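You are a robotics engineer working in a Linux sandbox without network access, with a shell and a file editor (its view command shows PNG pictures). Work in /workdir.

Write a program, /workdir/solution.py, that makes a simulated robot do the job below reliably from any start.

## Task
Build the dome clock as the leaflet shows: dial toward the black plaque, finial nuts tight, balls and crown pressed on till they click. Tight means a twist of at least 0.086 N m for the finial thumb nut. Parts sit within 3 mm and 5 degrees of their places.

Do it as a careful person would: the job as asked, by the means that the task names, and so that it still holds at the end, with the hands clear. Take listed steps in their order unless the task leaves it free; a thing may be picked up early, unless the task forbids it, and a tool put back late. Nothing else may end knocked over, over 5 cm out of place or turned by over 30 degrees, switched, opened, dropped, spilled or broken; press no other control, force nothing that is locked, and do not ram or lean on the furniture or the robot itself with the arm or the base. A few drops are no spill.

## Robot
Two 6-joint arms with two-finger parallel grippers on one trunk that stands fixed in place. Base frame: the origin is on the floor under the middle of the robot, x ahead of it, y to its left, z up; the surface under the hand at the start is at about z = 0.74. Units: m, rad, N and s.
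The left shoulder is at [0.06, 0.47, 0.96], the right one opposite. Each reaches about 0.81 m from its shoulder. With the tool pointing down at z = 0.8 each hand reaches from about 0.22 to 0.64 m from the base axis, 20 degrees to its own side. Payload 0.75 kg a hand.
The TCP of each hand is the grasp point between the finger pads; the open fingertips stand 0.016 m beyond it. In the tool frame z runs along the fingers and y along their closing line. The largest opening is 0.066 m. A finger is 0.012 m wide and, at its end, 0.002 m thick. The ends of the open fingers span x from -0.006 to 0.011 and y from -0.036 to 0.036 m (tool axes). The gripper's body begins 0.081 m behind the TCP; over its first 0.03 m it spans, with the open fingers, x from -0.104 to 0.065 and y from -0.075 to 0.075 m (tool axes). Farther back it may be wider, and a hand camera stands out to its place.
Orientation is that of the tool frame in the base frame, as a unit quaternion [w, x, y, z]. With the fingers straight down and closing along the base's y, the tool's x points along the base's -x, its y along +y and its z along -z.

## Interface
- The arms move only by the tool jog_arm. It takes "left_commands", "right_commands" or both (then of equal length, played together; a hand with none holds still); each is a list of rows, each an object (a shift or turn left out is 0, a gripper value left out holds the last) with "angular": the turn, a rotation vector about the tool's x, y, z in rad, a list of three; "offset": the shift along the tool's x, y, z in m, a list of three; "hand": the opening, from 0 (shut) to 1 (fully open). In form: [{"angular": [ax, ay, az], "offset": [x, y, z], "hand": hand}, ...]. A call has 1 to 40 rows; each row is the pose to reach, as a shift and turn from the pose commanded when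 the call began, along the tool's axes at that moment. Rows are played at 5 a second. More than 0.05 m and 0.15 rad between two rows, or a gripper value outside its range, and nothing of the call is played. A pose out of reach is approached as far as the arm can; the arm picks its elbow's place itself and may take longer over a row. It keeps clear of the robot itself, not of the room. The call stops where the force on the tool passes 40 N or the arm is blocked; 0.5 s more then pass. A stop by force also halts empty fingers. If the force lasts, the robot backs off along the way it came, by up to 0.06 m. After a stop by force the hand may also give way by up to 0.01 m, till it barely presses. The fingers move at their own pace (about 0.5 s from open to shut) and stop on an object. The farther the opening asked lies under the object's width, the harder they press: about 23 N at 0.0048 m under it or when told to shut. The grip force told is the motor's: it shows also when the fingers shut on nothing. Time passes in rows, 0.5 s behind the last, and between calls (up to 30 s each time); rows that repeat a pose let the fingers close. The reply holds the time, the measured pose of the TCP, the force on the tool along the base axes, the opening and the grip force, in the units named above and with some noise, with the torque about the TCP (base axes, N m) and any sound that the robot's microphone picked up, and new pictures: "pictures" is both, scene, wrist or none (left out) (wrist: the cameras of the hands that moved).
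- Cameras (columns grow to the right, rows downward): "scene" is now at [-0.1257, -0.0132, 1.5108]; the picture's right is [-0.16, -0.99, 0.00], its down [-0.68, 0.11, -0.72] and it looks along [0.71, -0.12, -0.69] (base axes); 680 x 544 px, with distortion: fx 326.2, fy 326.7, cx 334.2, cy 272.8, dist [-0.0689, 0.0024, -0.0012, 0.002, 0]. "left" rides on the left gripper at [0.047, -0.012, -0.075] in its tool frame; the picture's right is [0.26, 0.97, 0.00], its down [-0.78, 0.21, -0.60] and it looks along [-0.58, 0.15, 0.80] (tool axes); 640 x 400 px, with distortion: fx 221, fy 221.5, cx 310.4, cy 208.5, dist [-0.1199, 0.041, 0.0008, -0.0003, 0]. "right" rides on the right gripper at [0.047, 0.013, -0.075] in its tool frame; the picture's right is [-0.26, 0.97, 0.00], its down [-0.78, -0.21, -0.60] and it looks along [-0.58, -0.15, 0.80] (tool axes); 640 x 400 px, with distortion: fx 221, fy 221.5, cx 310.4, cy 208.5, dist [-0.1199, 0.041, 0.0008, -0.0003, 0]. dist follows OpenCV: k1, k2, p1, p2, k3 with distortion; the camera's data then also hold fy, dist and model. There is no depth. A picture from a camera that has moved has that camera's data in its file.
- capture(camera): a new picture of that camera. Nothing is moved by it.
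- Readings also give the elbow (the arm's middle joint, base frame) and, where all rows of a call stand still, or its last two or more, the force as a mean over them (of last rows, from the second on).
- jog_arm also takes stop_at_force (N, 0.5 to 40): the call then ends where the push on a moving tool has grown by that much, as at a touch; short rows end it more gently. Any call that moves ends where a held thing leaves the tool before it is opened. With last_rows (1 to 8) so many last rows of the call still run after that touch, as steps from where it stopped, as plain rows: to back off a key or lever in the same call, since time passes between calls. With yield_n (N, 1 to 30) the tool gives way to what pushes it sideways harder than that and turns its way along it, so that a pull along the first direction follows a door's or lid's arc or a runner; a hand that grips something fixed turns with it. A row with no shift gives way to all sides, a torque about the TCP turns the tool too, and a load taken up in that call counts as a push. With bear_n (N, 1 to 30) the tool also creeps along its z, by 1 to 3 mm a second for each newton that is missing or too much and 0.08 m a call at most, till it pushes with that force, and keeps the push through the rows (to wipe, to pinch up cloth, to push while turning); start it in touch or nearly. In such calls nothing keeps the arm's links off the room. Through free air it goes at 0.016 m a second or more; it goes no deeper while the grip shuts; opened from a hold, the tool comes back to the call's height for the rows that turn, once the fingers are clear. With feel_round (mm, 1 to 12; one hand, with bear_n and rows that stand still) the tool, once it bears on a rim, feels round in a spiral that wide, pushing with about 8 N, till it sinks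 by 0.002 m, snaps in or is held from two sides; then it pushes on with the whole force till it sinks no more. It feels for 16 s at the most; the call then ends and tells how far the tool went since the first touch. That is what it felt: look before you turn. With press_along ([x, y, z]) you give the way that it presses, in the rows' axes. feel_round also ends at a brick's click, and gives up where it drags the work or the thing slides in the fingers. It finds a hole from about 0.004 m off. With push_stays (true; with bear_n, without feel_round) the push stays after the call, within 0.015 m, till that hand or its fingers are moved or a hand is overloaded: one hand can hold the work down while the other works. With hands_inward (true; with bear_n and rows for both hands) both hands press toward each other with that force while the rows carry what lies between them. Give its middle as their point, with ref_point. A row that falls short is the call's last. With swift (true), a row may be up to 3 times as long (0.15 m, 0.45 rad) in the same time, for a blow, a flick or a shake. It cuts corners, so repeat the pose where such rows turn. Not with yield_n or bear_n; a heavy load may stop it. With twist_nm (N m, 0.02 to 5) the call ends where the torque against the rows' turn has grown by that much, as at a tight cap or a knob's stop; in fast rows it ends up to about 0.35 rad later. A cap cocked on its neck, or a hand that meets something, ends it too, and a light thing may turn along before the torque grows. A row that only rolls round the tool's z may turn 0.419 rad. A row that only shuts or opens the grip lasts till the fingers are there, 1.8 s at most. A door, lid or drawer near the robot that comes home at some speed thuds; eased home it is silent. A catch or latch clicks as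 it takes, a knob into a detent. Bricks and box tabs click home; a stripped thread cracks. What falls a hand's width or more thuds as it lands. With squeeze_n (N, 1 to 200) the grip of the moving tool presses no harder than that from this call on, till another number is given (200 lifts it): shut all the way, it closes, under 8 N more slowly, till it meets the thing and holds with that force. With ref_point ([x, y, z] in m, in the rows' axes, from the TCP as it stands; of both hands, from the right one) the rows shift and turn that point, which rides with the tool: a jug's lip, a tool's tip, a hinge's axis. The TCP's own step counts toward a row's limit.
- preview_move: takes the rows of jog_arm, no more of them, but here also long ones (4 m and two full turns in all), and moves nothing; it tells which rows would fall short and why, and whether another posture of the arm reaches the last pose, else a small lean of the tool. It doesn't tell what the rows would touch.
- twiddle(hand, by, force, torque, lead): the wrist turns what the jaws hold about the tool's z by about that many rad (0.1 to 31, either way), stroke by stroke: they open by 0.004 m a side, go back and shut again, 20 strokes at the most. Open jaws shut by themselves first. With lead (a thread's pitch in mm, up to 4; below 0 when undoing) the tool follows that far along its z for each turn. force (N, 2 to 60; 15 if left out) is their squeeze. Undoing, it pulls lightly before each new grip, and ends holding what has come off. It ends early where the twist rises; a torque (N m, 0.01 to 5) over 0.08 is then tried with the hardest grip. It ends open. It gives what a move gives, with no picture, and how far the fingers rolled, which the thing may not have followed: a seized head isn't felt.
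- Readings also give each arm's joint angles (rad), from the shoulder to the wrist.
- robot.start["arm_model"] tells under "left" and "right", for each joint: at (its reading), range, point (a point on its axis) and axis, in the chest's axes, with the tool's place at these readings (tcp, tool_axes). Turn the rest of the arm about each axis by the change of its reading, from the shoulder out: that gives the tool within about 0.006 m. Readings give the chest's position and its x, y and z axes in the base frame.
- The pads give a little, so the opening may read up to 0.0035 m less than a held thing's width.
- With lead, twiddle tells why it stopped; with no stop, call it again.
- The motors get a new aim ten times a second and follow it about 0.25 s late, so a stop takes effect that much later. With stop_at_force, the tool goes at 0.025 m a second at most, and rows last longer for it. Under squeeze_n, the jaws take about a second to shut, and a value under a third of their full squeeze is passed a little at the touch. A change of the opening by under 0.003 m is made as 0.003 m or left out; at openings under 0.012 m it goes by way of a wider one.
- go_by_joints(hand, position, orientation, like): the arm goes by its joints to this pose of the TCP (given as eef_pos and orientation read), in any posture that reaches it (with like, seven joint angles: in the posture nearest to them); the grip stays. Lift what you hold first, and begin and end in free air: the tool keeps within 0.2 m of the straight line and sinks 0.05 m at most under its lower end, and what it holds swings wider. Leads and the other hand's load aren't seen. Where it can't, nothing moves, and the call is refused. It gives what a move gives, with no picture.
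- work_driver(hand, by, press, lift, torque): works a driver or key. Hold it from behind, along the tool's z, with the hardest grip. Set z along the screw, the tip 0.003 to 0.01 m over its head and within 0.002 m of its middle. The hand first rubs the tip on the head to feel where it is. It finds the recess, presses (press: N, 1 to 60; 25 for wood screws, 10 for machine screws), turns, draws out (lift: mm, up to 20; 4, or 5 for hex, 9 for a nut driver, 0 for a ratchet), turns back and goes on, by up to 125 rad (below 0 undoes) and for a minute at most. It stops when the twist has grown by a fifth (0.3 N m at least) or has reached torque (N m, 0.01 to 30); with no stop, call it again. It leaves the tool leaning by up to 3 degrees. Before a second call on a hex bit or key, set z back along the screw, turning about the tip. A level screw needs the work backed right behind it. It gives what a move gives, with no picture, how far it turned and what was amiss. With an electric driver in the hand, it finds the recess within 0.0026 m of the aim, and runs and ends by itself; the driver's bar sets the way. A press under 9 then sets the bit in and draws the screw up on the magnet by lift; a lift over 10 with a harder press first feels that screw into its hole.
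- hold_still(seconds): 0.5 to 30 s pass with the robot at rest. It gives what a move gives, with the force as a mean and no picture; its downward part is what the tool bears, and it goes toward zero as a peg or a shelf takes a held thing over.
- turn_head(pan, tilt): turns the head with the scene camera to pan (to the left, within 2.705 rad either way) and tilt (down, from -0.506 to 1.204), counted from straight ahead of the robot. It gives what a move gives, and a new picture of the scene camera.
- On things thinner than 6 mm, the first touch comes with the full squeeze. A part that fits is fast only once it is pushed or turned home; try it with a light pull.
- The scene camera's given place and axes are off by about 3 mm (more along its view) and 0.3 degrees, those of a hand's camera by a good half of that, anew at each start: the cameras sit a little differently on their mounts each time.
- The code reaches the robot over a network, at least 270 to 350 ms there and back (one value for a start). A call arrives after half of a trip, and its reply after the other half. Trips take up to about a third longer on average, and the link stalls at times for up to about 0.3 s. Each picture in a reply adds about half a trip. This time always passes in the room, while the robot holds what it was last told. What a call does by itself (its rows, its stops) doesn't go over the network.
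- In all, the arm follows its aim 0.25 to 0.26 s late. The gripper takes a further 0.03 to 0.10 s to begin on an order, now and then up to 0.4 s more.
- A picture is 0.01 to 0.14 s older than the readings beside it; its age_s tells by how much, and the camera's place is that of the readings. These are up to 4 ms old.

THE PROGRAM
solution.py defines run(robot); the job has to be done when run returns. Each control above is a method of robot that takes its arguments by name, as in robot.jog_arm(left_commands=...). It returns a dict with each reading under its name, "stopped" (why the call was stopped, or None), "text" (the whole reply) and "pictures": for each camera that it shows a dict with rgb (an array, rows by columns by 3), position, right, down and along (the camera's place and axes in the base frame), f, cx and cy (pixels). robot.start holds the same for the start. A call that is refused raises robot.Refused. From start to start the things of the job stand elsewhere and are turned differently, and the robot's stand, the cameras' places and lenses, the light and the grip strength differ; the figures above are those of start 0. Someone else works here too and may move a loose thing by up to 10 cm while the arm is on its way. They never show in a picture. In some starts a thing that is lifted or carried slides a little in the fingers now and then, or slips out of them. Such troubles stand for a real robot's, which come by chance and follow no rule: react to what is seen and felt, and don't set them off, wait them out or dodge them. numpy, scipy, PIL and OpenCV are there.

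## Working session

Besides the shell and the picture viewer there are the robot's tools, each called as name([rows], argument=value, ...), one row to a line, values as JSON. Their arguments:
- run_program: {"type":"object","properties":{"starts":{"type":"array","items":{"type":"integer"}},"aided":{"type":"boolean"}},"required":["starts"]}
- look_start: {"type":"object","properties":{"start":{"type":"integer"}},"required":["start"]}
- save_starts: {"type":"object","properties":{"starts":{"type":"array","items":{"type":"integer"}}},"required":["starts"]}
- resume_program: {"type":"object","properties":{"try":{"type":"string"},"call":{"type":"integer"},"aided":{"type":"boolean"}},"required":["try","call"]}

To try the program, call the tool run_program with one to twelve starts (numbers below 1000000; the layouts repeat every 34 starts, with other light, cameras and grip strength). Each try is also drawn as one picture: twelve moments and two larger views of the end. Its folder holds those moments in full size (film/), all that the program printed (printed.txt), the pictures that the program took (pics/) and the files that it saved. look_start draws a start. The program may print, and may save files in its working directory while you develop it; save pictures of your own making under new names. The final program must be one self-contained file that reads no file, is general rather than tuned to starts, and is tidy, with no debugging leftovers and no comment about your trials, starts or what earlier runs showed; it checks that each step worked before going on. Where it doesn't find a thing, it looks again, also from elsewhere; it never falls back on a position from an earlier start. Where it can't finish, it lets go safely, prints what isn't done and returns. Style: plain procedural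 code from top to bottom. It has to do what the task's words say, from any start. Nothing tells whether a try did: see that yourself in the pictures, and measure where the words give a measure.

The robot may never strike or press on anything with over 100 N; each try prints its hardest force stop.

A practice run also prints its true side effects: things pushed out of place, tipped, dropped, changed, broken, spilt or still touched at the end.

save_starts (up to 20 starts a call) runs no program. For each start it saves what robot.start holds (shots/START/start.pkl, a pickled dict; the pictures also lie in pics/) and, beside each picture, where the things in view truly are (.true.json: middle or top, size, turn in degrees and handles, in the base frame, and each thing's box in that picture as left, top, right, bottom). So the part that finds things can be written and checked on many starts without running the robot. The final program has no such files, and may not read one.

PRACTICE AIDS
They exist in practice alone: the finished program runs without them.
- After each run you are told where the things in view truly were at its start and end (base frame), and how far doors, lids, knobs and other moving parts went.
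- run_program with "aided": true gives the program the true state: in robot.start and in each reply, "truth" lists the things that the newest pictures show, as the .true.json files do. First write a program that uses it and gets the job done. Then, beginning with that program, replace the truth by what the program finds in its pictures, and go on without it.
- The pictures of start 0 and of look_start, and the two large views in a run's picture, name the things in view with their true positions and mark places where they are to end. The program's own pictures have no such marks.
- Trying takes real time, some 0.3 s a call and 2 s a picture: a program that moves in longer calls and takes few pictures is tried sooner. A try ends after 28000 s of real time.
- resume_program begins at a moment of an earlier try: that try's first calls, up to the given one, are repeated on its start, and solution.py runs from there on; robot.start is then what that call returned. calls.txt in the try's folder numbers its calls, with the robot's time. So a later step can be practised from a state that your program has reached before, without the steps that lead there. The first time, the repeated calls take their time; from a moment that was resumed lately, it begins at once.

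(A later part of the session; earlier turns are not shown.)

```bash
cd /workdir; cat src/j_looking.py
```

```text
# ---------------------------------------------------------------- going to look

# Poses of the left hand (the right one mirrors them) from which its camera overlooks the table: x, y, heading, lean.
OVERLOOKS = ((0.36, 0.38, 0, -15), (0.45, 0.42, -90, 0), (0.40, 0.20, -30, -15), (0.40, 0.12, 30, 0))


def take_in(view):
    """Measures what the view shows, and forgets the loose things that it shows to be gone."""
    view["seen"] = notice(view)
    for thing in list(THINGS.values()):
        if thing["where"] == "loose" and thing["name"] not in view["seen"] and gone(thing, view):
            if thing["name"] == "base":
                raise RuntimeError("the base is no longer where it was")
            lose(thing)
    return view


def look(hand):
    return take_in(picture(hand))


def look_for(thing, hand):
    """Takes a picture with the hand, and tells whether it shows the thing, or None if it shows too little of its place.

    A thing that may have toppled is fitted afresh.
    """
    view = look(hand)
    if thing["name"] not in THINGS or thing["where"] != "loose":
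        return thing["name"] in THINGS
    seen = thing["name"] in view["seen"]
    if coarseness(view, middle_of(thing), 0.018) == np.inf:
        return seen or None
    if thing["kind"] not in RESTS or seen and thing["kind"] in ("ball", "platform", "movement", "dome"):
        return seen
    return refit(thing, view) or seen


def park():
    for hand in HANDS:
        travel(hand, PARKED)


def overview():
    park()
    return view_of(order("turn_head", pan=0.0, tilt=0.85), "scene")


def open_wide(hand):
    if not held_by(hand) and width_now(hand) < WIDEST - 0.004:
        set_opening(hand, WIDEST)


def high_views():
    views = []
    for hand in HANDS:
        side = -MIRROR[hand]
        for x, y, heading, lean in () if held_by(hand) else OVERLOOKS:
            tool = pose_of([x, side * y, TABLE + 0.29], tool_rot(side * heading * DEG, lean * DEG))
            views.append(look_from(hand, true_joints(hand, tool)))
    return views


def blocked(point, eye, cloud):
    """True if something stands between the eye and the point's neighbourhood."""
    line, cloud = unit(eye - point), cloud.T - point
    along = cloud @ line
    near = (along > 0.07) & (along < norm(eye - point))
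    return bool((np.linalg.norm(cloud[near] - along[near, None] * line, axis=1) < 0.012).any())


def viewpoint(point, distance, earlier=(), hands=HANDS, side=None, low=False):
    """A hand and its joint angles for a picture of the point from about so far, or None.

    The picture is to be unlike the earlier views, to look along the line 'side' either way if that is given,
    and to be taken from low down if that is asked for.
    """
    options, cloud = [], obstacles()
    sights = [unit(point - view["pose"][:3, 3]) for view in earlier]
    for hand in hands:
        here, busy = joints_now(hand), bool(held_by(hand))
        for lean, heading, more in product((-30, -10, 10, 30, 45), range(0, 360, 20), (0, 0.05, 0.12)):
            rot = tool_rot(heading * DEG, lean * DEG)
            tool = pose_of(point - (distance + more) * rot[:, 2], rot)
            q, sight = true_joints(hand, tool), unit(point - carry(tool, MOUNT[hand][:3, 3]))
            if strain(q) < 2:
                cost = strain(q) + 15 * more + 0.1 * norm(q - here) + (-3 * sight[2] if low else 0.2 * abs(lean - 5) * DEG) + 3 * busy
                cost += sum(2 * np.exp(-(norm(sight - other) / 0.6) ** 2) for other in sights)
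                options.append((cost + (0 if side is None else 4 * (1 - abs(sight @ side))), hand, q))
    best = (np.inf, None)
    for cost, hand, q in sorted(options, key=lambda option: option[0]):
        if cost < best[0] and clearance(hand, q, WIDEST, cloud, load_of(hand), 0.03) > 0.02:
            eye = carry(true_tool(hand, q), MOUNT[hand][:3, 3])
            best = min(best, (cost + 3 * blocked(point, eye, cloud), (hand, q)), key=lambda option: option[0])
    return best[1]


def look_from(hand, q):
    open_wide(hand)
    travel(hand, q)
    return picture(hand)


def look_at(point, distance, earlier=(), side=None):
    place = viewpoint(point, distance, earlier, HANDS, side)
    if not place:
        raise RuntimeError("no hand can get a look there")
    return look_from(*place)


def missing():
    return [names for names in ([name for name in group if name not in THINGS] for group in GROUPS) if names]


def vague(name, views, limit):
    clear = (without_others(view, name, glass=True) for view in views)
    return name in THINGS and not any(coarseness(view, middle_of(THINGS[name]), 0.018) < limit for view in clear)


def confirm(names, views):
    """Adds views from close by till they bear out where the named parts were found; what stays vague is dropped."""
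    first = len(views)
    for _ in range(3):
        count = len(views)
        for name in names:
            if vague(name, views, CLOSE):
                views += close_views([middle_of(THINGS[name])], 0.07, 1, views[first:])
        if len(views) == count:
            break
        find(names, views)
    for name in names:
        if name in THINGS and min(coarseness(view, middle_of(THINGS[name])) for view in views) > 1.5 * CLOSE:
            del THINGS[name]


def close_views(points, distance, count, earlier=()):
    """So many views of each of the points, as far as the hands can get them, unlike the earlier ones from near by."""
    views = []
    for point in np.array(points):
        for _ in range(count):
            near = [view for view in [*earlier, *views] if norm(view["pose"][:3, 3] - point) < distance + 0.16]
            place = viewpoint(point, distance, near)
            if place:
                views.append(take_in(look_from(*place)))
    return views


def blind_spots(views):
    """A few places in the midst of those parts of the table that the views hide or show too coarsely."""
    spots, sharpness, chosen = np.c_[ROOM["sought"], np.full(len(ROOM["sought"]), TABLE + 0.008)], 0, []
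    for view in views:
        clear = without_others(view, glass=True)
        pixel = np.linalg.norm(spots - view["pose"][:3, 3], axis=1) / view["focal"][0]
        sharpness += in_sight(clear, pixels_of(clear, spots)) * (0.004 / pixel) ** 2
    free = KDTree(obstacles()[:2].T).query(spots[:, :2], distance_upper_bound=0.02)[0] > 0.008
    spots = spots[(sharpness < 1) & free]
    while len(spots) > 3 and len(chosen) < 4:
        chosen.append(spots[KDTree(spots).query_ball_point(spots, 0.08, return_length=True).argmax()])
        spots = spots[np.linalg.norm(spots - chosen[-1], axis=1) > 0.1]
    return chosen


def more_views(stage, views):
    """Further views in the search for the missing parts, ever farther afield."""
    if stage == 0:
        return []
    if stage == 1:
        return close_views([carry(LOST[name], outer_body(kind_named(name))["middle"])
                            for names in missing() for name in names if name in LOST], 0.17, 3)
    if stage == 2:
        return close_views(blind_spots(views), 0.15, 2)
    if stage == 3:
        return [take_in(view) for view in high_views()]
    return close_views([[x, y, TABLE] for x in (0.28, 0.55) for y in (-0.45, -0.15, 0.15, 0.45)], 0.2, 1)


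def search(views):
    """Finds the missing parts: in these views, else round where they were last, else anywhere on the table."""
    for stage in range(5):
        if stage == 3 and any(name not in THINGS for name in GROUPS[-1]):
            for thing in [THINGS[name] for name in GROUPS[-1] if name in THINGS and THINGS[name]["where"] == "loose"]:
                lose(thing)  # one small part may have been taken for another
        count = len(views)
        views += more_views(stage, views)
        sought = missing() if stage == 0 or len(views) > count else []
        for names in sought:
            find(names, views)
        for names in sought:
            confirm(names, views)
        if ["movement"] in sought and "movement" in THINGS and upright(place_of(THINGS["movement"])):
            check_front("movement")
        if not missing():
            return


def survey():
    """Finds everything on the table, and with that the errors of the arms and cameras."""
    for hand in HANDS:
        play(hand, [shifted(aim_of(hand), max(0.01, TABLE + 0.32 - aim_of(hand)[2, 3]) * UP)])
    views = [overview()]
    map_room(views[0])
    find_disc(views[0])
    find_wood(views[0])
    views += high_views()
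    for view in views:
        notice(view)
    find_rods(views, np.pi / 2)
    search(views)
    if "board" in THINGS and "platform" in THINGS:
        if carry(inverse(place_of(THINGS["board"])), middle_of(THINGS["platform"]))[1] < 0:
            turn_about(THINGS["board"])


def take_stock():
    """Looks the table over again after something was lost or moved."""
    view = overview()
    if "base" not in notice(view) or gone(THINGS["base"], view):
        find_disc(view)
        notice(view, ["base"])
    take_in(view)
    find_wood(view)
    if built("pendulum") and not built("dome") or not turn_known():
        settle_base(60 * DEG)
    search([view])


def settle_base(within):
    """Measures the base from several sides. It may have turned by 'within', which its rods show, or the platform on them."""
    put_disc(place_of(THINGS["base"]), 0.006)
    views, free = [], [hand for hand in HANDS if not held_by(hand)]
    for hand in sorted(free * 2, key=lambda hand: (parked(hand), hand)):
        place = viewpoint(middle_of(THINGS["base"]) + 0.03 * UP, 0.13, views, [hand])
        if place:
            views.append(look_from(*place))
    if not any(["base" in take_in(view)["seen"] for view in views]):
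        raise RuntimeError("the base is not where it was expected")
    if built("platform"):
        examine_top(within)
    else:
        find_rods(views, within)


def check_front(name):
    """Makes sure, from the side, which way the plaque or the dial faces. False if that can't be made out."""
    thing, views = THINGS[name], []
    for count in range(4):
        views.append(take_in(look_at(middle_of(thing), 0.13, views, side=place_of(thing)[:3, 1])))
        if name not in THINGS:
            raise RuntimeError("the %s is not where it was" % name)
        evidence = front_evidence(thing, views)
        if abs(evidence) > (0.8 if count < 3 else 0.3):
            if evidence < 0:
                turn_about(thing)
            return True
    return False


def examine_ball(name):
    """Looks at a loose ball from low down on several sides, till it is clear where its flat with the hole is."""
    views, pose = [], None
    for _ in range(8):
        centre = carry(place_of(THINGS[name]), BALL_CENTRE * UP)
        place = viewpoint(centre, 0.045, views, low=True)
        if not place:
            break
        view = look_from(*place)
        view["seen"] = notice(view, [other for other in THINGS if other != name])
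        if gone(THINGS[name], view):
            break
        views.append(without_others(view, name, glass=True))
        for view in views:
            view["pose"] = camera_pose(view)
        pose, margin = ball_pose(views, centre)
        if margin > 0.18:
            break
    if pose is None:
        lose(THINGS[name])
        raise RuntimeError("the ball is not where it was")
    THINGS[name]["stay"]["sightings"] = []
    put_at_rest(name, pose, 0.001, 0.05)
    for view in views:
        notice(view, [name])


def examine(name, within):
    """Measures a part on the base from two sides, or more at need; it may have turned by 'within'."""
    was, views = place_of(watch("base", doubt_of(0.002, 0.03))), []
    thing = watch(name, doubt_of(0.001))
    pose = place_of(thing)
    for count in range(4):
        views.append(look_at(carry(pose, thing["features"][0][0]["middle"]), 0.075, views))
        notice(views[-1], ["base"])
        slid = (place_of(THINGS["base"])[:3, 3] - was[:3, 3]) * [1, 1, 0]
        if count and find_turn(thing, shifted(pose, slid), views[::-1], within) >= 2:
            return thing
    fasten(thing, "base", place_of(THINGS["base"]) @ inverse(was) @ pose)
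    raise RuntimeError("the %s doesn't show on the base as it should" % name)


def examine_top(within):
    """The platform, or the movement on it, shows how the base stands, also once the nuts hide the rods."""
    top, base = THINGS["movement" if built("movement") else "platform"], THINGS["base"]
    turn = yaw_of(place_of(top)) - yaw_of(place_of(base))
    pose = place_of(examine(top["name"], within))
    put("base", pose_of(place_of(base)[:3, 3], rot_z(yaw_of(pose) - turn)), doubt_of(0.001, 0.01))
    fasten(top, "base", pose)


def sits(thing, heights=(0.0,)):
    """True if a close view shows the small part where it was put on the clock, or one of these heights above that."""
    views, features = [], [(outer_body(thing["kind"]), "any")]
    for _ in range(3):
        views.append(look_at(middle_of(thing), 0.07, views))
        poses = [shifted(place_of(thing), height * UP) for height in heights]
        if any(fit(views[-1], features, pose, doubt_of(0.001, 0.002, 0.01, 0.001), (3, 2, 2))["share"] > 0.6 for pose in poses):
            return True
    return False
```

```bash
cd /workdir; cat src/k_handling.py
```

```text
# ---------------------------------------------------------------- taking things and setting them down

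# The shifts and turns with which a part is tried when it doesn't go in at once.
SEARCH = [np.r_[0, 0, 0, 0, 0, turn * DEG] for turn in (0, 0, 1.7, -1.7)] + [
    radius * MM * np.r_[np.cos(a), np.sin(a), 0, 0, 0, 0] for radius in (1.4, 2.5) for a in np.arange(5) * 0.4 * np.pi + radius]


def tool_for(thing, pose, height=0.0):
    """The tool's pose that has the held thing so high above this pose."""
    return shifted(pose, height * UP) @ inverse(thing["in_hand"])


def squared(in_hand, plan):
    """A pose in the hand once the pads have centred the thing and turned it square to them."""
    pinch = carry(plan["grip"], plan["pad"])
    rot = rot_between(in_hand[:3, :3] @ plan["grip"][:3, 1], np.array([0, 1.0, 0])) @ in_hand[:3, :3]
    return pose_of(carry(in_hand, pinch) * [1, 0, 1] - rot @ pinch, rot)


def measure_held(thing, view, shift):
    """Corrects the thing's pose in the hand by a picture.

    It is taken to be within about 'shift' of where it was, unless it clearly shows to have slid farther between the pads.
    """
    kind, tool = thing["kind"], view["tool"]
    pose, features, lever = tool @ thing["in_hand"], KINDS[kind]["features"], np.eye(6)
    lever[:3, 3:] = np.cross(np.eye(3), thing["in_hand"][:3, 3] - thing["hold"]["pad"]).T
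    axes = np.kron(np.eye(2), tool[:3, :3]) @ lever

    def spread(shift, turn):
        sideways = min(0.3 * turn, 0.006)
        return axes @ np.diag(np.array([shift, 0.0005, shift, sideways, turn, sideways]) ** 2) @ axes.T

    near = spread(shift, 0.002 if kind in ("ball", "dome") else 20 * shift)
    found = good_fit(view, features, pose, near, 0.55)
    if not found:
        across = unit(np.cross(thing["hold"]["pad"] - MOUNT[view["camera"]][:3, 3], [0, 1, 0]))
        turns = np.array([0] if kind == "ball" else [-0.12, 0, 0.12])
        starts = [twisted(pose, axes @ np.r_[slip * across, 0, turn, 0]) for slip in np.arange(-5, 6, 2.5) * MM for turn in turns]
        fits = [good_fit(view, features, start, spread(0.0015, 0.002 + 0.4 * turns.max()), 0.65, (7, 5, 3, 2)) for start in starts]
        least = 0.12 + fit(view, [(body, "any") for body, _ in features], pose, near)["share"]
        found = max((found for found in fits if found and found["share"] > least), key=lambda found: found["share"], default=None)
    if found:
        thing["in_hand"] = inverse(tool) @ found["pose"]
    return bool(found)


def lower(hand, goal, heights, steer=0.55):
    """Steps down through these heights above the goal, steering with the wrist. False at a touch."""
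    for height in heights:
        if not sink(hand, shifted(goal, height * UP)):
            return False
        nudge(hand, steer * np.clip(miss(hand, goal), -0.003, 0.003))
    return True


def rise(hand, height):
    """Straight up, slowly at first."""
    start = tool_now(hand)
    if height > 0.02:
        slide(hand, shifted(start, 0.012 * UP), pace=0.006, learn=False)
    return slide(hand, shifted(start, height * UP), pace=0.015)


def reach_for(thing, plan):
    """Brings the open fingers round the thing, making sure on the way that it is still there."""
    hand, was = plan["hand"], place_of(known(thing["name"]))
    ARMS[hand]["point"] = plan["pad"]
    open_wide(hand)
    travel(hand, plan["take"]["path"][-1])
    seen = look_for(thing, hand)
    set_opening(hand, plan["opening"])
    for height in (0.035, 0.018):
        if seen is False and thing["where"] == "loose" and thing["name"] != "base":
            lose(thing)
        if seen is False or gap(was, place_of(thing)) > 0.008 or norm(twist_between(was, place_of(thing))[3:]) > 0.3:
            raise RuntimeError("the %s is not where it was" % thing["kind"])
        slide(hand, shifted(place_of(thing) @ plan["grip"], height * UP))
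        if height > 0.02:
            seen = bool(look_for(thing, hand) or seen and thing["name"] in THINGS)
    lower(hand, place_of(thing) @ plan["grip"], (0.011, 0.005, 0))


def grasp(thing, plan):
    """Shuts the fingers on the thing, and checks by their opening that they have it."""
    hand = plan["hand"]
    reach_for(thing, plan)
    set_opening(hand, 0)
    if abs(width_now(hand) - plan["width"]) > 0.003:
        set_opening(hand, plan["opening"])
        if thing["where"] == "loose" and thing["name"] != "base":
            lose(thing)
        raise RuntimeError("the fingers didn't shut on the %s" % thing["kind"])


def take(thing, plan):
    hand = plan["hand"]
    grasp(thing, plan)
    thing.update(where=hand, in_hand=squared(inverse(tool_now(hand)) @ place_of(thing), plan), width=plan["width"],
                 hold={key: plan[key] for key in ("pad", "width", "opening")} | {"cost": 0.0})
    rise(hand, LIFT)
    measure_held(thing, picture(hand), 0.001)


def bring(thing, plan, goal):
    """Carries the held thing to the top of the plan's way down to the goal."""
    hand = plan["hand"]
    ARMS[hand]["point"] = thing["in_hand"][:3, 3]
    q = true_joints(hand, tool_for(thing, goal, plan["set"]["rise"]), plan["set"]["path"][-1])
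    travel(hand, plan["set"]["path"][-1] if q is None else q)


def set_down(thing, plan):
    """Sets the held thing on the table at the plan's goal and sees where it came to rest."""
    hand, goal = plan["hand"], plan["goal"]
    bring(thing, plan, goal)
    measure_held(thing, look(hand), 0.0007)
    for height in (0.03, 0.012):
        slide(hand, tool_for(thing, goal, height))
    lower(hand, tool_for(thing, goal), (0.005, 0.002, 0, -0.002))
    put_at_rest(thing["name"], goal, 0.003, 0.2)
    set_opening(hand, plan["opening"] - 0.004)
    rise(hand, LIFT)
    open_wide(hand)
    seen = look_for(thing, hand)
    place = seen is None and viewpoint(middle_of(thing), 0.09, hands=[hand])
    if place:
        travel(*place)
        seen = look_for(thing, hand)
    if not seen:
        lose(thing)
        raise RuntimeError("the %s didn't stay where it was set down" % thing["kind"])


def shift_aside(name, onward):
    """Moves the thing to a free place from which 'onward' has a good plan. False if there is none."""
    thing = known(name)
    plan = plan_stop(thing, onward)
    if plan and thing["where"] not in HANDS:
        take(thing, plan)
    if plan:
        set_down(thing, plan)
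    return bool(plan)


def has_grip(thing):
    """True if a hand can take the thing where it is."""
    here, cloud = place_of(thing), obstacles([thing["name"]])
    own = carry(here, KINDS[thing["kind"]]["skin"]).T
    places = [(station(hand, here @ grip["grip"], LIFT), grip) for hand in HANDS for grip in grips_on(thing["kind"], here)]
    return any(place["cost"] < 3 and crowding(place, grip["opening"], cloud, own) < 2
               for place, grip in sorted(places, key=lambda pair: pair[0]["cost"]))


def put_away(thing):
    """Moves a thing to a free place from which it can be taken again."""
    return shift_aside(thing["name"], lambda pose: plan_carry(thing, pose, all_round(pose, 4), LIFT))


def grip_with(thing, other, pose):
    """True if a hand could take the thing, were the other one at this pose."""
    stay = other["stay"]
    other["stay"] = dict(stay, pose=pose)
    free = has_grip(thing)
    other["stay"] = stay
    return free


def clear_round(thing):
    """Moves away the loose part that keeps the hands from the thing. False if there is none."""
    here = place_of(thing)
    others = [other for other in THINGS.values() if other is not thing and other["where"] == "loose"
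              and other["kind"] not in ("base", *FIXTURES) and gap(place_of(other), here) < 0.3]
    for other in sorted(others, key=lambda other: gap(place_of(other), here) - outer_body(other["kind"])["middle"][2]):
        def onward(pose):
            return grip_with(thing, other, pose) and plan_carry(other, pose, all_round(pose, 4), LIFT)

        if grip_with(thing, other, pose_of()) and shift_aside(other["name"], onward):
            return True
    return False


def make_ready(name, onward):
    """The plan that 'onward' makes for the thing, after stops on the table to turn it or bring it nearer where need be."""
    for stops in range(5):
        thing = known(name)
        plan = onward(starting_pose(thing))
        if plan and plan["cost"] < 6 + 3 * stops:
            return plan
        if not (thing["where"] == "loose" and not has_grip(thing) and clear_round(thing)) and not shift_aside(name, onward):
            break
    if not plan:
        raise RuntimeError("no hand can bring the %s to its place" % kind_named(name))
    return plan


def let_down(hand, goal, entry, short):
    """Lets the held thing down till the tool is at the goal, or 'short' of it; it meets its mate 'entry' above the goal.

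    Tells whether it got there.
    """
    def height():
        return -miss(hand, goal)[2]

    lower(hand, goal, entry + np.array([0.014, 0.009, 0.004]))
    near = np.arange(entry - 0.001, max(entry - 0.010, short + 0.002), -0.004)
    lower(hand, goal, [*near, *np.arange(entry - 0.022, short + 0.006, -0.015), short + 0.001], steer=0)
    for _ in range(30):
        before = height()
        if before < short - 0.003 or not press(hand, goal, 7) or before - height() < 0.001:
            break
    return height() < short + min(0.3 * entry, 0.0025 + 0.04 * entry)


def seat_part(name, host, mounts, entry, drop, short=0.0):
    """Fetches a part and lets it down onto its host, at the handiest of these poses in the host's frame.

    Once it is let go there it counts as built.
    """
    def onward(pose):
        return plan_carry(THINGS[name], pose, [levelled(place_of(THINGS[host]) @ mount) for mount in mounts], drop)

    watch("base", doubt_of(0.001, 0.015))
    plan = make_ready(name, onward)
    thing, hand = known(name), plan["hand"]
    mount = min(mounts, key=lambda mount: norm(twist_between(place_of(THINGS[host]) @ mount, plan["goal"])))
    if thing["where"] not in HANDS:
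        preview(plan)
        take(thing, plan)

    def seat():
        return levelled(place_of(THINGS[host]) @ mount)

    bring(thing, plan, seat())
    NOW["part"], thing["clicked"], thing["tight"] = thing, False, False
    for height in np.linspace(drop, entry + 0.022, 2 + int((drop - entry) / 0.06))[1:]:
        measure_held(thing, look(hand), 0.0007)
        slide(hand, tool_for(thing, seat(), height))
    for attempt, offset in enumerate(SEARCH):
        was, view = tool_for(thing, seat()), look(hand)
        measure_held(thing, view, 0.0007)
        if attempt and host == "pendulum":
            find_turn(watch(host, doubt_of(0.001)), place_of(THINGS[host]), [view], 20 * DEG)
        if norm(twist_between(was, tool_for(thing, seat())) * [1, 1, 0, 0.1, 0.1, 0.1]) > 0.002:
            for height in (0.032, 0.022):
                slide(hand, tool_for(thing, twisted(seat(), offset), entry + height), pace=0.01)
        rocked = (levelled(place_of(THINGS[host])) @ mount)[2, 3] - seat()[2, 3]
        if let_down(hand, tool_for(thing, twisted(seat(), offset)), entry, short + rocked) or thing["clicked"]:
            fasten(thing, host, place_of(THINGS[host]) @ mount)
            leave(plan)
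            return
        for height in (0.035, 0.026):
            slide(hand, tool_for(thing, twisted(seat(), offset), entry + height), pace=0.01)
        if host != "pendulum":
            watch(host, doubt_of(0.0007, 0.012))
    slide(hand, tool_for(thing, seat(), drop))
    thing["failures"] = thing.get("failures", 0) + 1
    if thing["failures"] % 2 == 0:
        put_away(thing)  # to take it afresh
    raise RuntimeError("the %s doesn't go on" % thing["kind"])


def preview(plan):
    """A look at the seat with the empty hand, from the posture in which the part will come."""
    hand, cloud = plan["hand"], obstacles()
    for q in plan["set"]["path"][-2:]:
        if clearance(hand, q, WIDEST, cloud) > 0.008:
            open_wide(hand)
            travel(hand, q)
            look(hand)
            return


def leave(plan):
    """Lets go of a part that has been seated."""
    set_opening(plan["hand"], plan["opening"] - 0.004)
    rise(plan["hand"], min(plan["set"]["rise"], LIFT))


def press_on(thing, top, opening):
    """Presses on the thing's top with the fingertips, harder and harder till it clicks."""
    point, cloud, places = np.array([0.0045, 0, 0.016]), obstacles([thing["name"]]), []
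    for hand in HANDS:
        for lean in (0, 15 * DEG):
            for heading in np.arange(SPOKES) * SPOKE:
                rot = tool_rot(heading, lean)
                place = station(hand, pose_of(carry(place_of(thing), top * UP) - rot @ point, rot), 0.05)
                if place["path"]:
                    places.append((place["cost"] + 4 * lean + 0.1 * norm(place["path"][-1] - joints_now(hand)), place))
    places = [(cost + crowding(place, opening, cloud), place) for cost, place in sorted(places, key=lambda pair: pair[0])[:40]]
    cost, place = min(places, key=lambda pair: pair[0], default=(np.inf, None))
    if cost == np.inf:
        raise RuntimeError("no hand can press on the %s" % thing["kind"])
    hand, goal = place["hand"], place["tool"]
    ARMS[hand]["point"] = point
    set_opening(hand, opening)
    travel(hand, place["path"][-1])
    for height in (0.032, 0.018):
        slide(hand, shifted(goal, height * UP))
    lower(hand, goal, (0.013, 0.008, 0.003))
    lower(hand, goal, (0, -0.003), steer=0)
    for force in (6, 10, 14, 18, 22, 26, 30):
        if thing["clicked"] or norm(miss(hand, goal)) > 0.009 or not press(hand, goal, force):
            break
    rise(hand, 0.05)
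```

```bash
cd /workdir; cat src/l_steps.py
```

```text
# ---------------------------------------------------------------- bringing the base within reach of both hands

# What it costs to clear a kind of thing out of the base's way.
BOTHER = {"pillar": 3.0, "platform": 3.0, "dome": 3.0, "nut": 0.3}


def distance_to_way(points, start, end):
    way = end - start
    share = np.clip((points[:, :2] - start) @ way / max(way @ way, 1e-9), 0, 1)
    return np.linalg.norm(points[:, :2] - start - share[:, None] * way, axis=1)


def in_the_way(goal):
    """The things that the base would come near if it slid straight to the goal, or would hem in against the robot."""
    start, found = place_of(THINGS["base"])[:2, 3], []
    for thing in THINGS.values():
        if thing["name"] != "base" and thing["where"] == "loose":
            pose = place_of(thing)
            room = distance_to_way(carry(pose, KINDS[thing["kind"]]["skin"][::7]), start, goal[:2, 3]).min() - BASE_RADIUS
            if room < 0.014 * (norm(start - goal[:2, 3]) > 0) or (
                    thing["kind"] not in FIXTURES and pose[0, 3] < 0.24 and gap(pose, goal) < 0.19):
                found.append(thing)
    return found


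def awkwardness(pose):
    """How hard the clock is to build there: each rod has to be near one shoulder, and the middle near both."""
    points = carry(pose, MM * np.array([[0, 0, 0], [-ROD, 0, 0], [ROD, 0, 0]]))[:, :2]
    spans = np.array([np.linalg.norm(points - SHOULDER[hand][:2], axis=1) for hand in HANDS])
    tall = [middle_of(THINGS["dome"])[None]] if "dome" in THINGS else []
    room = np.linalg.norm(np.vstack(tall + [ROOM["leaflet"], [[9, 9, 9]]])[:, :2] - points[0], axis=1).min()
    return (max(spans[:, 1:].min(0).max() - 0.49, 0) / 0.035) ** 2 + (max(spans[:, 0].max() - 0.54, 0) / 0.035) ** 2 \
        + (max(0.26 - room, 0) / 0.06) ** 2


def work_pose():
    """The best pose for the base, counting the trouble of getting it there; None if it had best stay."""
    here, spots, bother = place_of(THINGS["base"]), ROOM["table"], {}

    def trouble(pose):
        things = in_the_way(pose)
        for thing in (thing for thing in things if thing["name"] not in bother):
            movable = thing["kind"] not in FIXTURES
            bother[thing["name"]] = BOTHER.get(thing["kind"], 1.0) + 12 * (not has_grip(thing)) if movable else np.inf
        return sum(bother[thing["name"]] for thing in things)

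    best = (awkwardness(here) + min(trouble(here), 30) - 1.5, None)
    for spot in spots[(ROOM["inside"] > BASE_RADIUS + 0.012) & (spots[:, 0] < 0.47) & (np.abs(spots[:, 1]) < 0.1)]:
        poses = [pose_of([*spot, TABLE], rot_z(yaw_of(here) + turn)) for turn in np.arange(-90, 91, 15) * DEG]
        cost, pose = min(((awkwardness(pose) + 0.6 * abs(wrap(yaw_of(pose) - yaw_of(here))), pose) for pose in poses),
                         key=lambda option: option[0])
        if cost < best[0]:
            best = min(best, (cost + trouble(pose), pose), key=lambda option: option[0])
    return best[1]


def plan_drag(goal):
    """A grip with which one hand can slide the base to the goal, turning it as far as it can; that takes the wide grip."""
    here, cloud, best = place_of(THINGS["base"]), obstacles(["base"]), {"cost": np.inf}
    own, twist = carry(here, KINDS["base"]["skin"]).T, twist_between(here, goal)
    for share in (1, 0.5, 0):
        end = twisted(here, twist * [1, 1, 1, 1, 1, share])
        for hand in HANDS:
            for grip in filter(lambda grip: share == 0 or grip["width"] > 0.05, grips_on("base", here)):
                take = station(hand, here @ grip["grip"], LIFT)
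                cost = take["cost"] + 3 * (1 - share) * abs(twist[5])
                way = [between(here, end, part) @ grip["grip"] for part in np.linspace(0, 1, 7)]
                path = cost < best["cost"] and joints_along(hand, way + [shifted(way[-1], LIFT * UP)], take["path"][0])
                if path:
                    cost += max(map(strain, path))
                    if cost < best["cost"]:
                        cost += crowding(take, grip["opening"], cloud, own) + crowding({"hand": hand, "path": path, "crowding": None},
                                                                                       grip["opening"], cloud)
                    if cost < best["cost"]:
                        best = dict(grip, cost=cost, hand=hand, take=take, goal=end)
    if best["cost"] == np.inf:
        raise RuntimeError("no hand can take hold of the base")
    return best


def drag(plan):
    base, hand = THINGS["base"], plan["hand"]
    grasp(base, plan)
    start, grip = place_of(base), inverse(place_of(base)) @ tool_now(hand)
    count = 1 + int(max(gap(start, plan["goal"]) / 0.04, abs(twist_between(start, plan["goal"])[5]) / 0.35))
    for k in [*range(1, count + 1), count]:
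        done = slide(hand, shifted(between(start, plan["goal"], k / count) @ grip, 0.001 * UP), pace=0.01)
        if not done or abs(width_now(hand) - plan["width"]) > 0.003:
            break
        pose = tool_now(hand) @ inverse(grip)
        put_disc(pose_of([*pose[:2, 3], TABLE], rot_z(yaw_of(pose))), 0.004 if k == count else 0.015)
    ARMS[hand]["trim"][:] = 0
    rest(hand)
    set_opening(hand, plan["opening"])
    rise(hand, LIFT)
    settle_base(40 * DEG)


def keep_free(start, end):
    spots = ROOM["table"]
    spots = spots[distance_to_way(spots, start[:2, 3], end[:2, 3]) < BASE_RADIUS + 0.015]
    ROOM["reserved"] = np.c_[spots, np.full(len(spots), TABLE)]


def make_room():
    """Moves away the small parts that the hands couldn't take any more once the clock stands beside them."""
    base = place_of(THINGS["base"])
    keep_free(base, base)
    ROOM["coming"] = np.vstack([carry(shifted(base, PLATFORM_SEAT * MM * UP), KINDS[kind]["skin"])
                                for kind in ("platform", "movement")])
    ROOM["reserved"] = np.vstack([ROOM["reserved"], ROOM["coming"]])
    try:
        for name in ("nut 1", "nut 2", "movement", "crown"):
            if name in THINGS and gap(place_of(THINGS[name]), base) < 0.2 and not has_grip(THINGS[name]):
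                ROOM["coming"], coming = np.zeros((0, 3)), ROOM["coming"]
                put_away(THINGS[name])
                ROOM["coming"] = coming
    finally:
        ROOM["coming"] = np.zeros((0, 3))


def place_base():
    """Slides the base to where both hands reach it, clearing loose parts out of its way."""
    for _ in range(4):
        goal = work_pose()
        if goal is None:
            break
        keep_free(place_of(THINGS["base"]), goal)
        for thing in in_the_way(goal):
            if not (put_away(thing) or clear_round(thing) and put_away(thing)):
                raise RuntimeError("the %s can't be moved out of the base's way" % thing["kind"])
        drag(plan_drag(goal))
    make_room()
    if not check_front("base"):
        raise RuntimeError("the plaque can't be made out")


# ---------------------------------------------------------------- the steps of the leaflet

# Heights of the seats above the base's underside (mm), and where the balls sit on the pendulum.
PILLAR_SEAT, PLATFORM_SEAT, DOME_SEAT = 28.0, 98.0, 19.5
NUT_STOP = 0.005  # a nut slides down its rod till it is so far above the platform
NUT_HOLD = 0.0215  # the TCP's height above the platform while a nut is turned
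PINS = [spun(np.eye(4), (45 + 90 * k) * DEG) @ pose_of([PIN_CIRCLE * MM, 0, 18 * MM]) for k in range(4)]


def next_of(kind):
    """The name of a part of this kind that is still to be put on: one in a hand, else the nearest."""
    left = [thing for thing in THINGS.values() if thing["kind"] == kind and thing["where"] in ("loose", *HANDS)]
    if not left:
        raise RuntimeError("a %s is not to be found" % kind)
    return min(left, key=lambda thing: (thing["where"] == "loose") * gap(place_of(thing), place_of(THINGS["base"])))["name"]


def vacant(seats, host, kind):
    places = [inverse(place_of(THINGS[host])) @ place_of(thing) for thing in built(kind)]
    return [seat for seat in seats if all(gap(seat, place) > 0.01 for place in places)]


def on_rods(height):
    return [pose_of(MM * np.array([side * ROD, 0, height])) for side in (-1, 1)]


def fit_pendulum():
    if not built("pendulum"):
        seat_part("pendulum", "base", all_round(pose_of([0, 0, 28 * MM]), 4), (SOCKET_TOP - 28) * MM, 0.10)
    examine("pendulum", 8 * DEG)


def press_ball(ball):
    for _ in range(3):
        if ball["clicked"]:
            return
        press_on(ball, 0.0187, 0)
        examine("pendulum", 44 * DEG)
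        if not ball["clicked"] and not sits(ball):
            lose(ball)
            raise RuntimeError("a ball has come off its pin")
    if not ball["clicked"]:
        raise RuntimeError("a ball doesn't click")


def stand_ball(name):
    """Makes sure that a ball stands on its flat; where the hand can't lean far enough, it is turned there by stages."""
    for _ in range(8):
        if known(name)["where"] in HANDS:
            return
        examine_ball(name)
        ball = THINGS[name]
        if upright(place_of(ball)):
            return
        if not has_grip(ball):
            clear_round(ball)
        plan = plan_turning(ball)
        take(ball, plan)
        set_down(ball, plan)
    raise RuntimeError("a ball won't stand on its flat")


def plan_turning(ball):
    """The carry that sets a ball down as nearly upright as can be; for one that lies on its top, any heading will do."""
    here, spots, best = place_of(ball), free_spots(ball)[:5], (np.inf, None)
    if tilt_of(here) > 170 * DEG:
        away = min((here[:2, 3] - SHOULDER[hand][:2] for hand in HANDS), key=norm)
        here = pose_of(here[:3, 3], rot_z(np.arctan2(away[1], away[0])) @ rot_y(179.9 * DEG))
        put_at_rest(ball["name"], here, 0.001, 0.002)
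    for stage, tilt in enumerate(tilt for tilt in BALL_TILTS if tilt * DEG < tilt_of(here) + 0.1):
        for number, spot in enumerate(spots):
            if best[0] > 3 * stage + 0.5 * number:
                plan = plan_carry(ball, here, all_rests("ball", spot, rot_y(tilt * DEG)), LIFT)
                if plan and plan["cost"] + 3 * stage + 0.5 * number < best[0]:
                    best = (plan["cost"] + 3 * stage + 0.5 * number, plan)
    if not best[1]:
        raise RuntimeError("no hand can turn a ball")
    return best[1]


def fit_balls():
    """Opposite pins take their balls in turn, so that the pendulum leans as little as can be."""
    if THINGS["pendulum"]["where"] != "watched":
        examine("pendulum", 44 * DEG)
    while True:
        for ball in built("ball"):
            press_ball(ball)
        pins = vacant(PINS, "pendulum", "ball")
        if not pins:
            return
        if len(pins) == 3:
            pins = [max(pins, key=lambda pin: gap(pin, built("ball")[0]["mount"]))]
        name = next_of("ball")
        stand_ball(name)
        seat_part(name, "pendulum", [pose for pin in pins for pose in all_round(pin)], 0.006, 0.075)
        if THINGS[name]["clicked"]:
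            examine("pendulum", 44 * DEG)


def true_pendulum():
    """Turns the pendulum by its knob till its arms stand midway between the rods."""
    for _ in range(5):
        settle_base(25 * DEG)
        pendulum = examine("pendulum", 20 * DEG)
        turn = wrap(yaw_of(place_of(THINGS["base"])) - yaw_of(place_of(pendulum)), np.pi / 2)
        if abs(turn) < 2 * DEG:
            fasten(pendulum, "base", place_of(pendulum))
            return
        goal = pose_of(place_of(pendulum)[:3, 3], rot_z(yaw_of(place_of(pendulum)) + turn))
        plan = plan_carry(pendulum, place_of(pendulum), [goal], LIFT)
        if not plan:
            raise RuntimeError("no hand can turn the pendulum")
        grasp(pendulum, plan)
        slide(plan["hand"], goal @ inverse(place_of(pendulum)) @ tool_now(plan["hand"]), pace=0.01, learn=False)
        fasten(pendulum, "base", goal)
        leave(plan)
    raise RuntimeError("the pendulum doesn't stay as it is turned")


def fit_pillars():
    while len(built("pillar")) < 2:
        seats = [pose for seat in vacant(on_rods(PILLAR_SEAT), "base", "pillar") for pose in all_round(seat)]
        seat_part(next_of("pillar"), "base", seats, (ROD_TOP - PILLAR_SEAT) * MM, 0.125)


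def fit_platform():
    if not built("platform"):
        settle_base(15 * DEG)
        seats = all_round(pose_of([0, 0, PLATFORM_SEAT * MM]), 2)
        seat_part("platform", "base", seats, (ROD_TOP - PLATFORM_SEAT) * MM, 0.07)
    examine_top(12 * DEG)


def pinch_line(hand):
    """The upright plane midway between the pads, as a level direction and a distance along it."""
    tool = tool_now(hand)
    return tool[:2, 1], tool[:2, 1] @ carry(tool, ARMS[hand]["point"])[:2]


def hover(hand, foot, shift=(0, 0), least=-2.0, **options):
    """Rests the arm over the nut whose foot is to end there, making up for what the hand has sunk or risen."""
    high = tool_now(hand)[2, 3] - foot[2] - NUT_HOLD
    rest(hand, shift, np.interp(high, [0.003 * least, 0.002, 0.003, 0.006], [least, 0.7, 0.7, 1.5]), **options)


def check_nut_held(hand):
    if not 0.011 < width_now(hand) < 0.019:
        raise RuntimeError("the fingers have lost the nut")


def regrip(hand, foot, back):
    """Opens, rolls back and shuts on the nut again. Each grip tells more of where its foot is, which is corrected."""
    last = pinch_line(hand)
    foot[:2] += last[0] * (last[1] - last[0] @ foot[:2])
    hover(hand, foot, opening=0.026)
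    if back:
        roll(hand, back)
    for attempt in range(3):
        if attempt:
            set_opening(hand, 0.026)
        for _ in range(4):
            off, high = foot - carry(tool_now(hand), ARMS[hand]["point"]), tool_now(hand)[2, 3] - foot[2] - NUT_HOLD
            if norm(off[:2]) < 0.001 and -0.0025 < high < 0.003:
                break
            hover(hand, foot, off)
        set_opening(hand, 0)
        check_nut_held(hand)
        line = pinch_line(hand)
        if abs(np.linalg.det([last[0], line[0]])) > 0.5:
            foot[:2] = np.linalg.solve([last[0], line[0]], [last[1], line[1]])
        else:
            foot[:2] += line[0] * (line[1] - line[0] @ foot[:2])
        if abs(carry(inverse(tool_now(hand)), foot + 0.0105 * UP)[0] - ARMS[hand]["point"][0]) < 0.0017:
            break
    hover(hand, foot, least=-0.3)


def twist_now(hand):
    return NOW["reply"][hand + "_wrist_torque"][2]


def screw_down(hand, foot, free):
    """Runs the nut down its rod stroke by stroke, then turns it slowly till the twist shows that it is tight.

    The twists that are read while it runs free are gathered in 'free'.
    """
    ARMS[hand]["point"] = np.array([0.001, 0, 0.01])
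    rest(hand, down=1.0)
    for _ in range(22):
        left = 2.6 - MIRROR[hand] * joints_now(hand)[5]
        count, stiff = max(int(left / 1.2), 1), False
        for _ in range(count):
            stiff = not roll(hand, left / count, twist_nm=0.2) or twist_now(hand) > np.median(free) + 0.075
            if stiff:
                break
            free.append(twist_now(hand))
        check_nut_held(hand)
        if stiff:
            regrip(hand, foot, min(0.0, 0.5 - MIRROR[hand] * joints_now(hand)[5]))
            twists = [0.0, 0.0]
            for _ in range(14):
                roll(hand, 0.08)
                check_nut_held(hand)
                twists.append(twist_now(hand) - np.median(free))
                if np.median(twists[-3:]) > 0.115:
                    hover(hand, foot, opening=0.026)
                    return
        regrip(hand, foot, -2.6 - MIRROR[hand] * joints_now(hand)[5])
    raise RuntimeError("a nut doesn't get tight")


def tighten(nut):
    """Takes a nut that sits on its rod from above and screws it down; the base may slide meanwhile."""
    pose = shifted(place_of(nut), NUT_STOP * UP)
    plan = plan_carry(nut, pose, [pose], LIFT, steepest=0)
    if not plan:
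        raise RuntimeError("no hand can turn a nut")
    watch("base", doubt_of(0.001, 0.015))
    grasp(nut, dict(plan, grip=shifted(plan["grip"], NUT_STOP * UP)))
    was, foot = place_of(nut)[:3, 3], place_of(nut)[:3, 3].copy()
    try:
        screw_down(plan["hand"], foot, nut.setdefault("free", [WRIST_DRAG] * 3))
        nut["tight"] = True
    finally:
        put_disc(shifted(place_of(THINGS["base"]), foot - was), 0.008)
    rise(plan["hand"], 0.06)


def fit_nuts():
    while True:
        slack = [nut for nut in built("nut") if not nut["tight"]]
        rods = vacant(on_rods(PLATFORM_SEAT + 3), "base", "nut")
        if slack and not sits(slack[0], (NUT_STOP, NUT_STOP / 2, 0)):
            lose(slack[0])
            raise RuntimeError("a nut isn't on its rod")
        if slack:
            tighten(slack[0])
            settle_base(32 * DEG)
        elif rods:
            seat_part(next_of("nut"), "base", [pose for rod in rods for pose in all_round(rod)],
                      (ROD_TOP - PLATFORM_SEAT - 3) * MM, 0.06, short=NUT_STOP)
            examine_top(8 * DEG)
        else:
            return


def fit_movement():
    if not built("movement"):
        movement = known("movement")
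        for _ in range(3):
            if not upright(movement["stay"]["pose"]):
                shift_aside("movement", lambda pose: upright(pose) and {"cost": 0.0})
        if not upright(movement["stay"]["pose"]):
            raise RuntimeError("no hand can stand the movement up")
        if movement["where"] == "loose" and not check_front("movement"):
            put_away(movement)
            raise RuntimeError("the dial can't be made out")
        platform = examine("platform", 4 * DEG)
        turn = np.pi * (place_of(platform)[:3, 1] @ place_of(THINGS["base"])[:3, 1] < 0)
        seat_part("movement", "platform", [pose_of([0, 0, 3 * MM], rot_z(turn))], 0.010, 0.07)
        fasten(platform, "base", place_of(platform))
    examine("movement", 4 * DEG)


def fit_crown():
    if not built("crown"):
        seat_part("crown", "movement", all_round(pose_of([0, 0, 64.2 * MM])), 0.0078, 0.06)
    crown = THINGS["crown"]
    if not crown["clicked"]:
        press_on(crown, 0.0257, 0.009)
    if not crown["clicked"]:
        examine("movement", 8 * DEG)
        if not sits(crown, (0, 0.002, 0.004)):
            lose(crown)
        raise RuntimeError("the crown doesn't click")
    fasten(THINGS["movement"], "base", place_of(THINGS["movement"]))


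def dome_is_home():
    """Measures the dome by its knob, and tells whether that stands where it does on a dome that is all the way down."""
    base = watch("base", doubt_of(0.002))
    dome = put("dome", place_of(THINGS["dome"]), doubt_of(0.005, height=0.004))
    views = []
    try:
        for _ in range(3):
            views.append(look_at(middle_of(dome), 0.1, views))
        seen = sum("dome" in notice(view, ["base", "dome"]) for view in views)
    finally:
        fasten(dome, "base", place_of(dome))
    if seen < 2:
        raise RuntimeError("the dome doesn't show on the base")
    return gap(place_of(dome), place_of(base)) < 0.006 and dome["mount"][2, 3] < DOME_SEAT * MM + 0.0035


def fit_dome():
    seats = all_round(pose_of([0, 0, DOME_SEAT * MM]))
    if not built("dome"):
        watch("base", doubt_of(0.003, 0.03))
        close_views([middle_of(THINGS["base"])], 0.16, 2)
        seat_part("dome", "base", seats, 0.085, 0.205)
    for offset in SEARCH:
        if dome_is_home():
            return
        dome = THINGS["dome"]
        seat = pose_of(carry(place_of(THINGS["base"]), DOME_SEAT * MM * UP), place_of(dome)[:3, :3])
        plan = plan_carry(dome, place_of(dome), [seat], LIFT)
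        if not plan:
            break
        grasp(dome, plan)
        goal = shifted(seat @ inverse(place_of(dome)) @ tool_now(plan["hand"]), offset[:3])
        rise(plan["hand"], 0.015)
        slide(plan["hand"], shifted(goal, 0.025 * UP), pace=0.005)
        let_down(plan["hand"], goal, 0.008, 0.0)
        fasten(dome, "base", seat)
        leave(plan)
    raise RuntimeError("the dome doesn't go all the way down")


STEPS = [("finding the parts", survey), ("placing the base", place_base), ("the pendulum", fit_pendulum), ("the balls", fit_balls),
         ("turning the pendulum true", true_pendulum), ("the pillars", fit_pillars), ("the platform", fit_platform),
         ("the nuts", fit_nuts), ("the movement", fit_movement), ("the crown", fit_crown), ("the dome", fit_dome),
         ("clearing the hands", park)]
```

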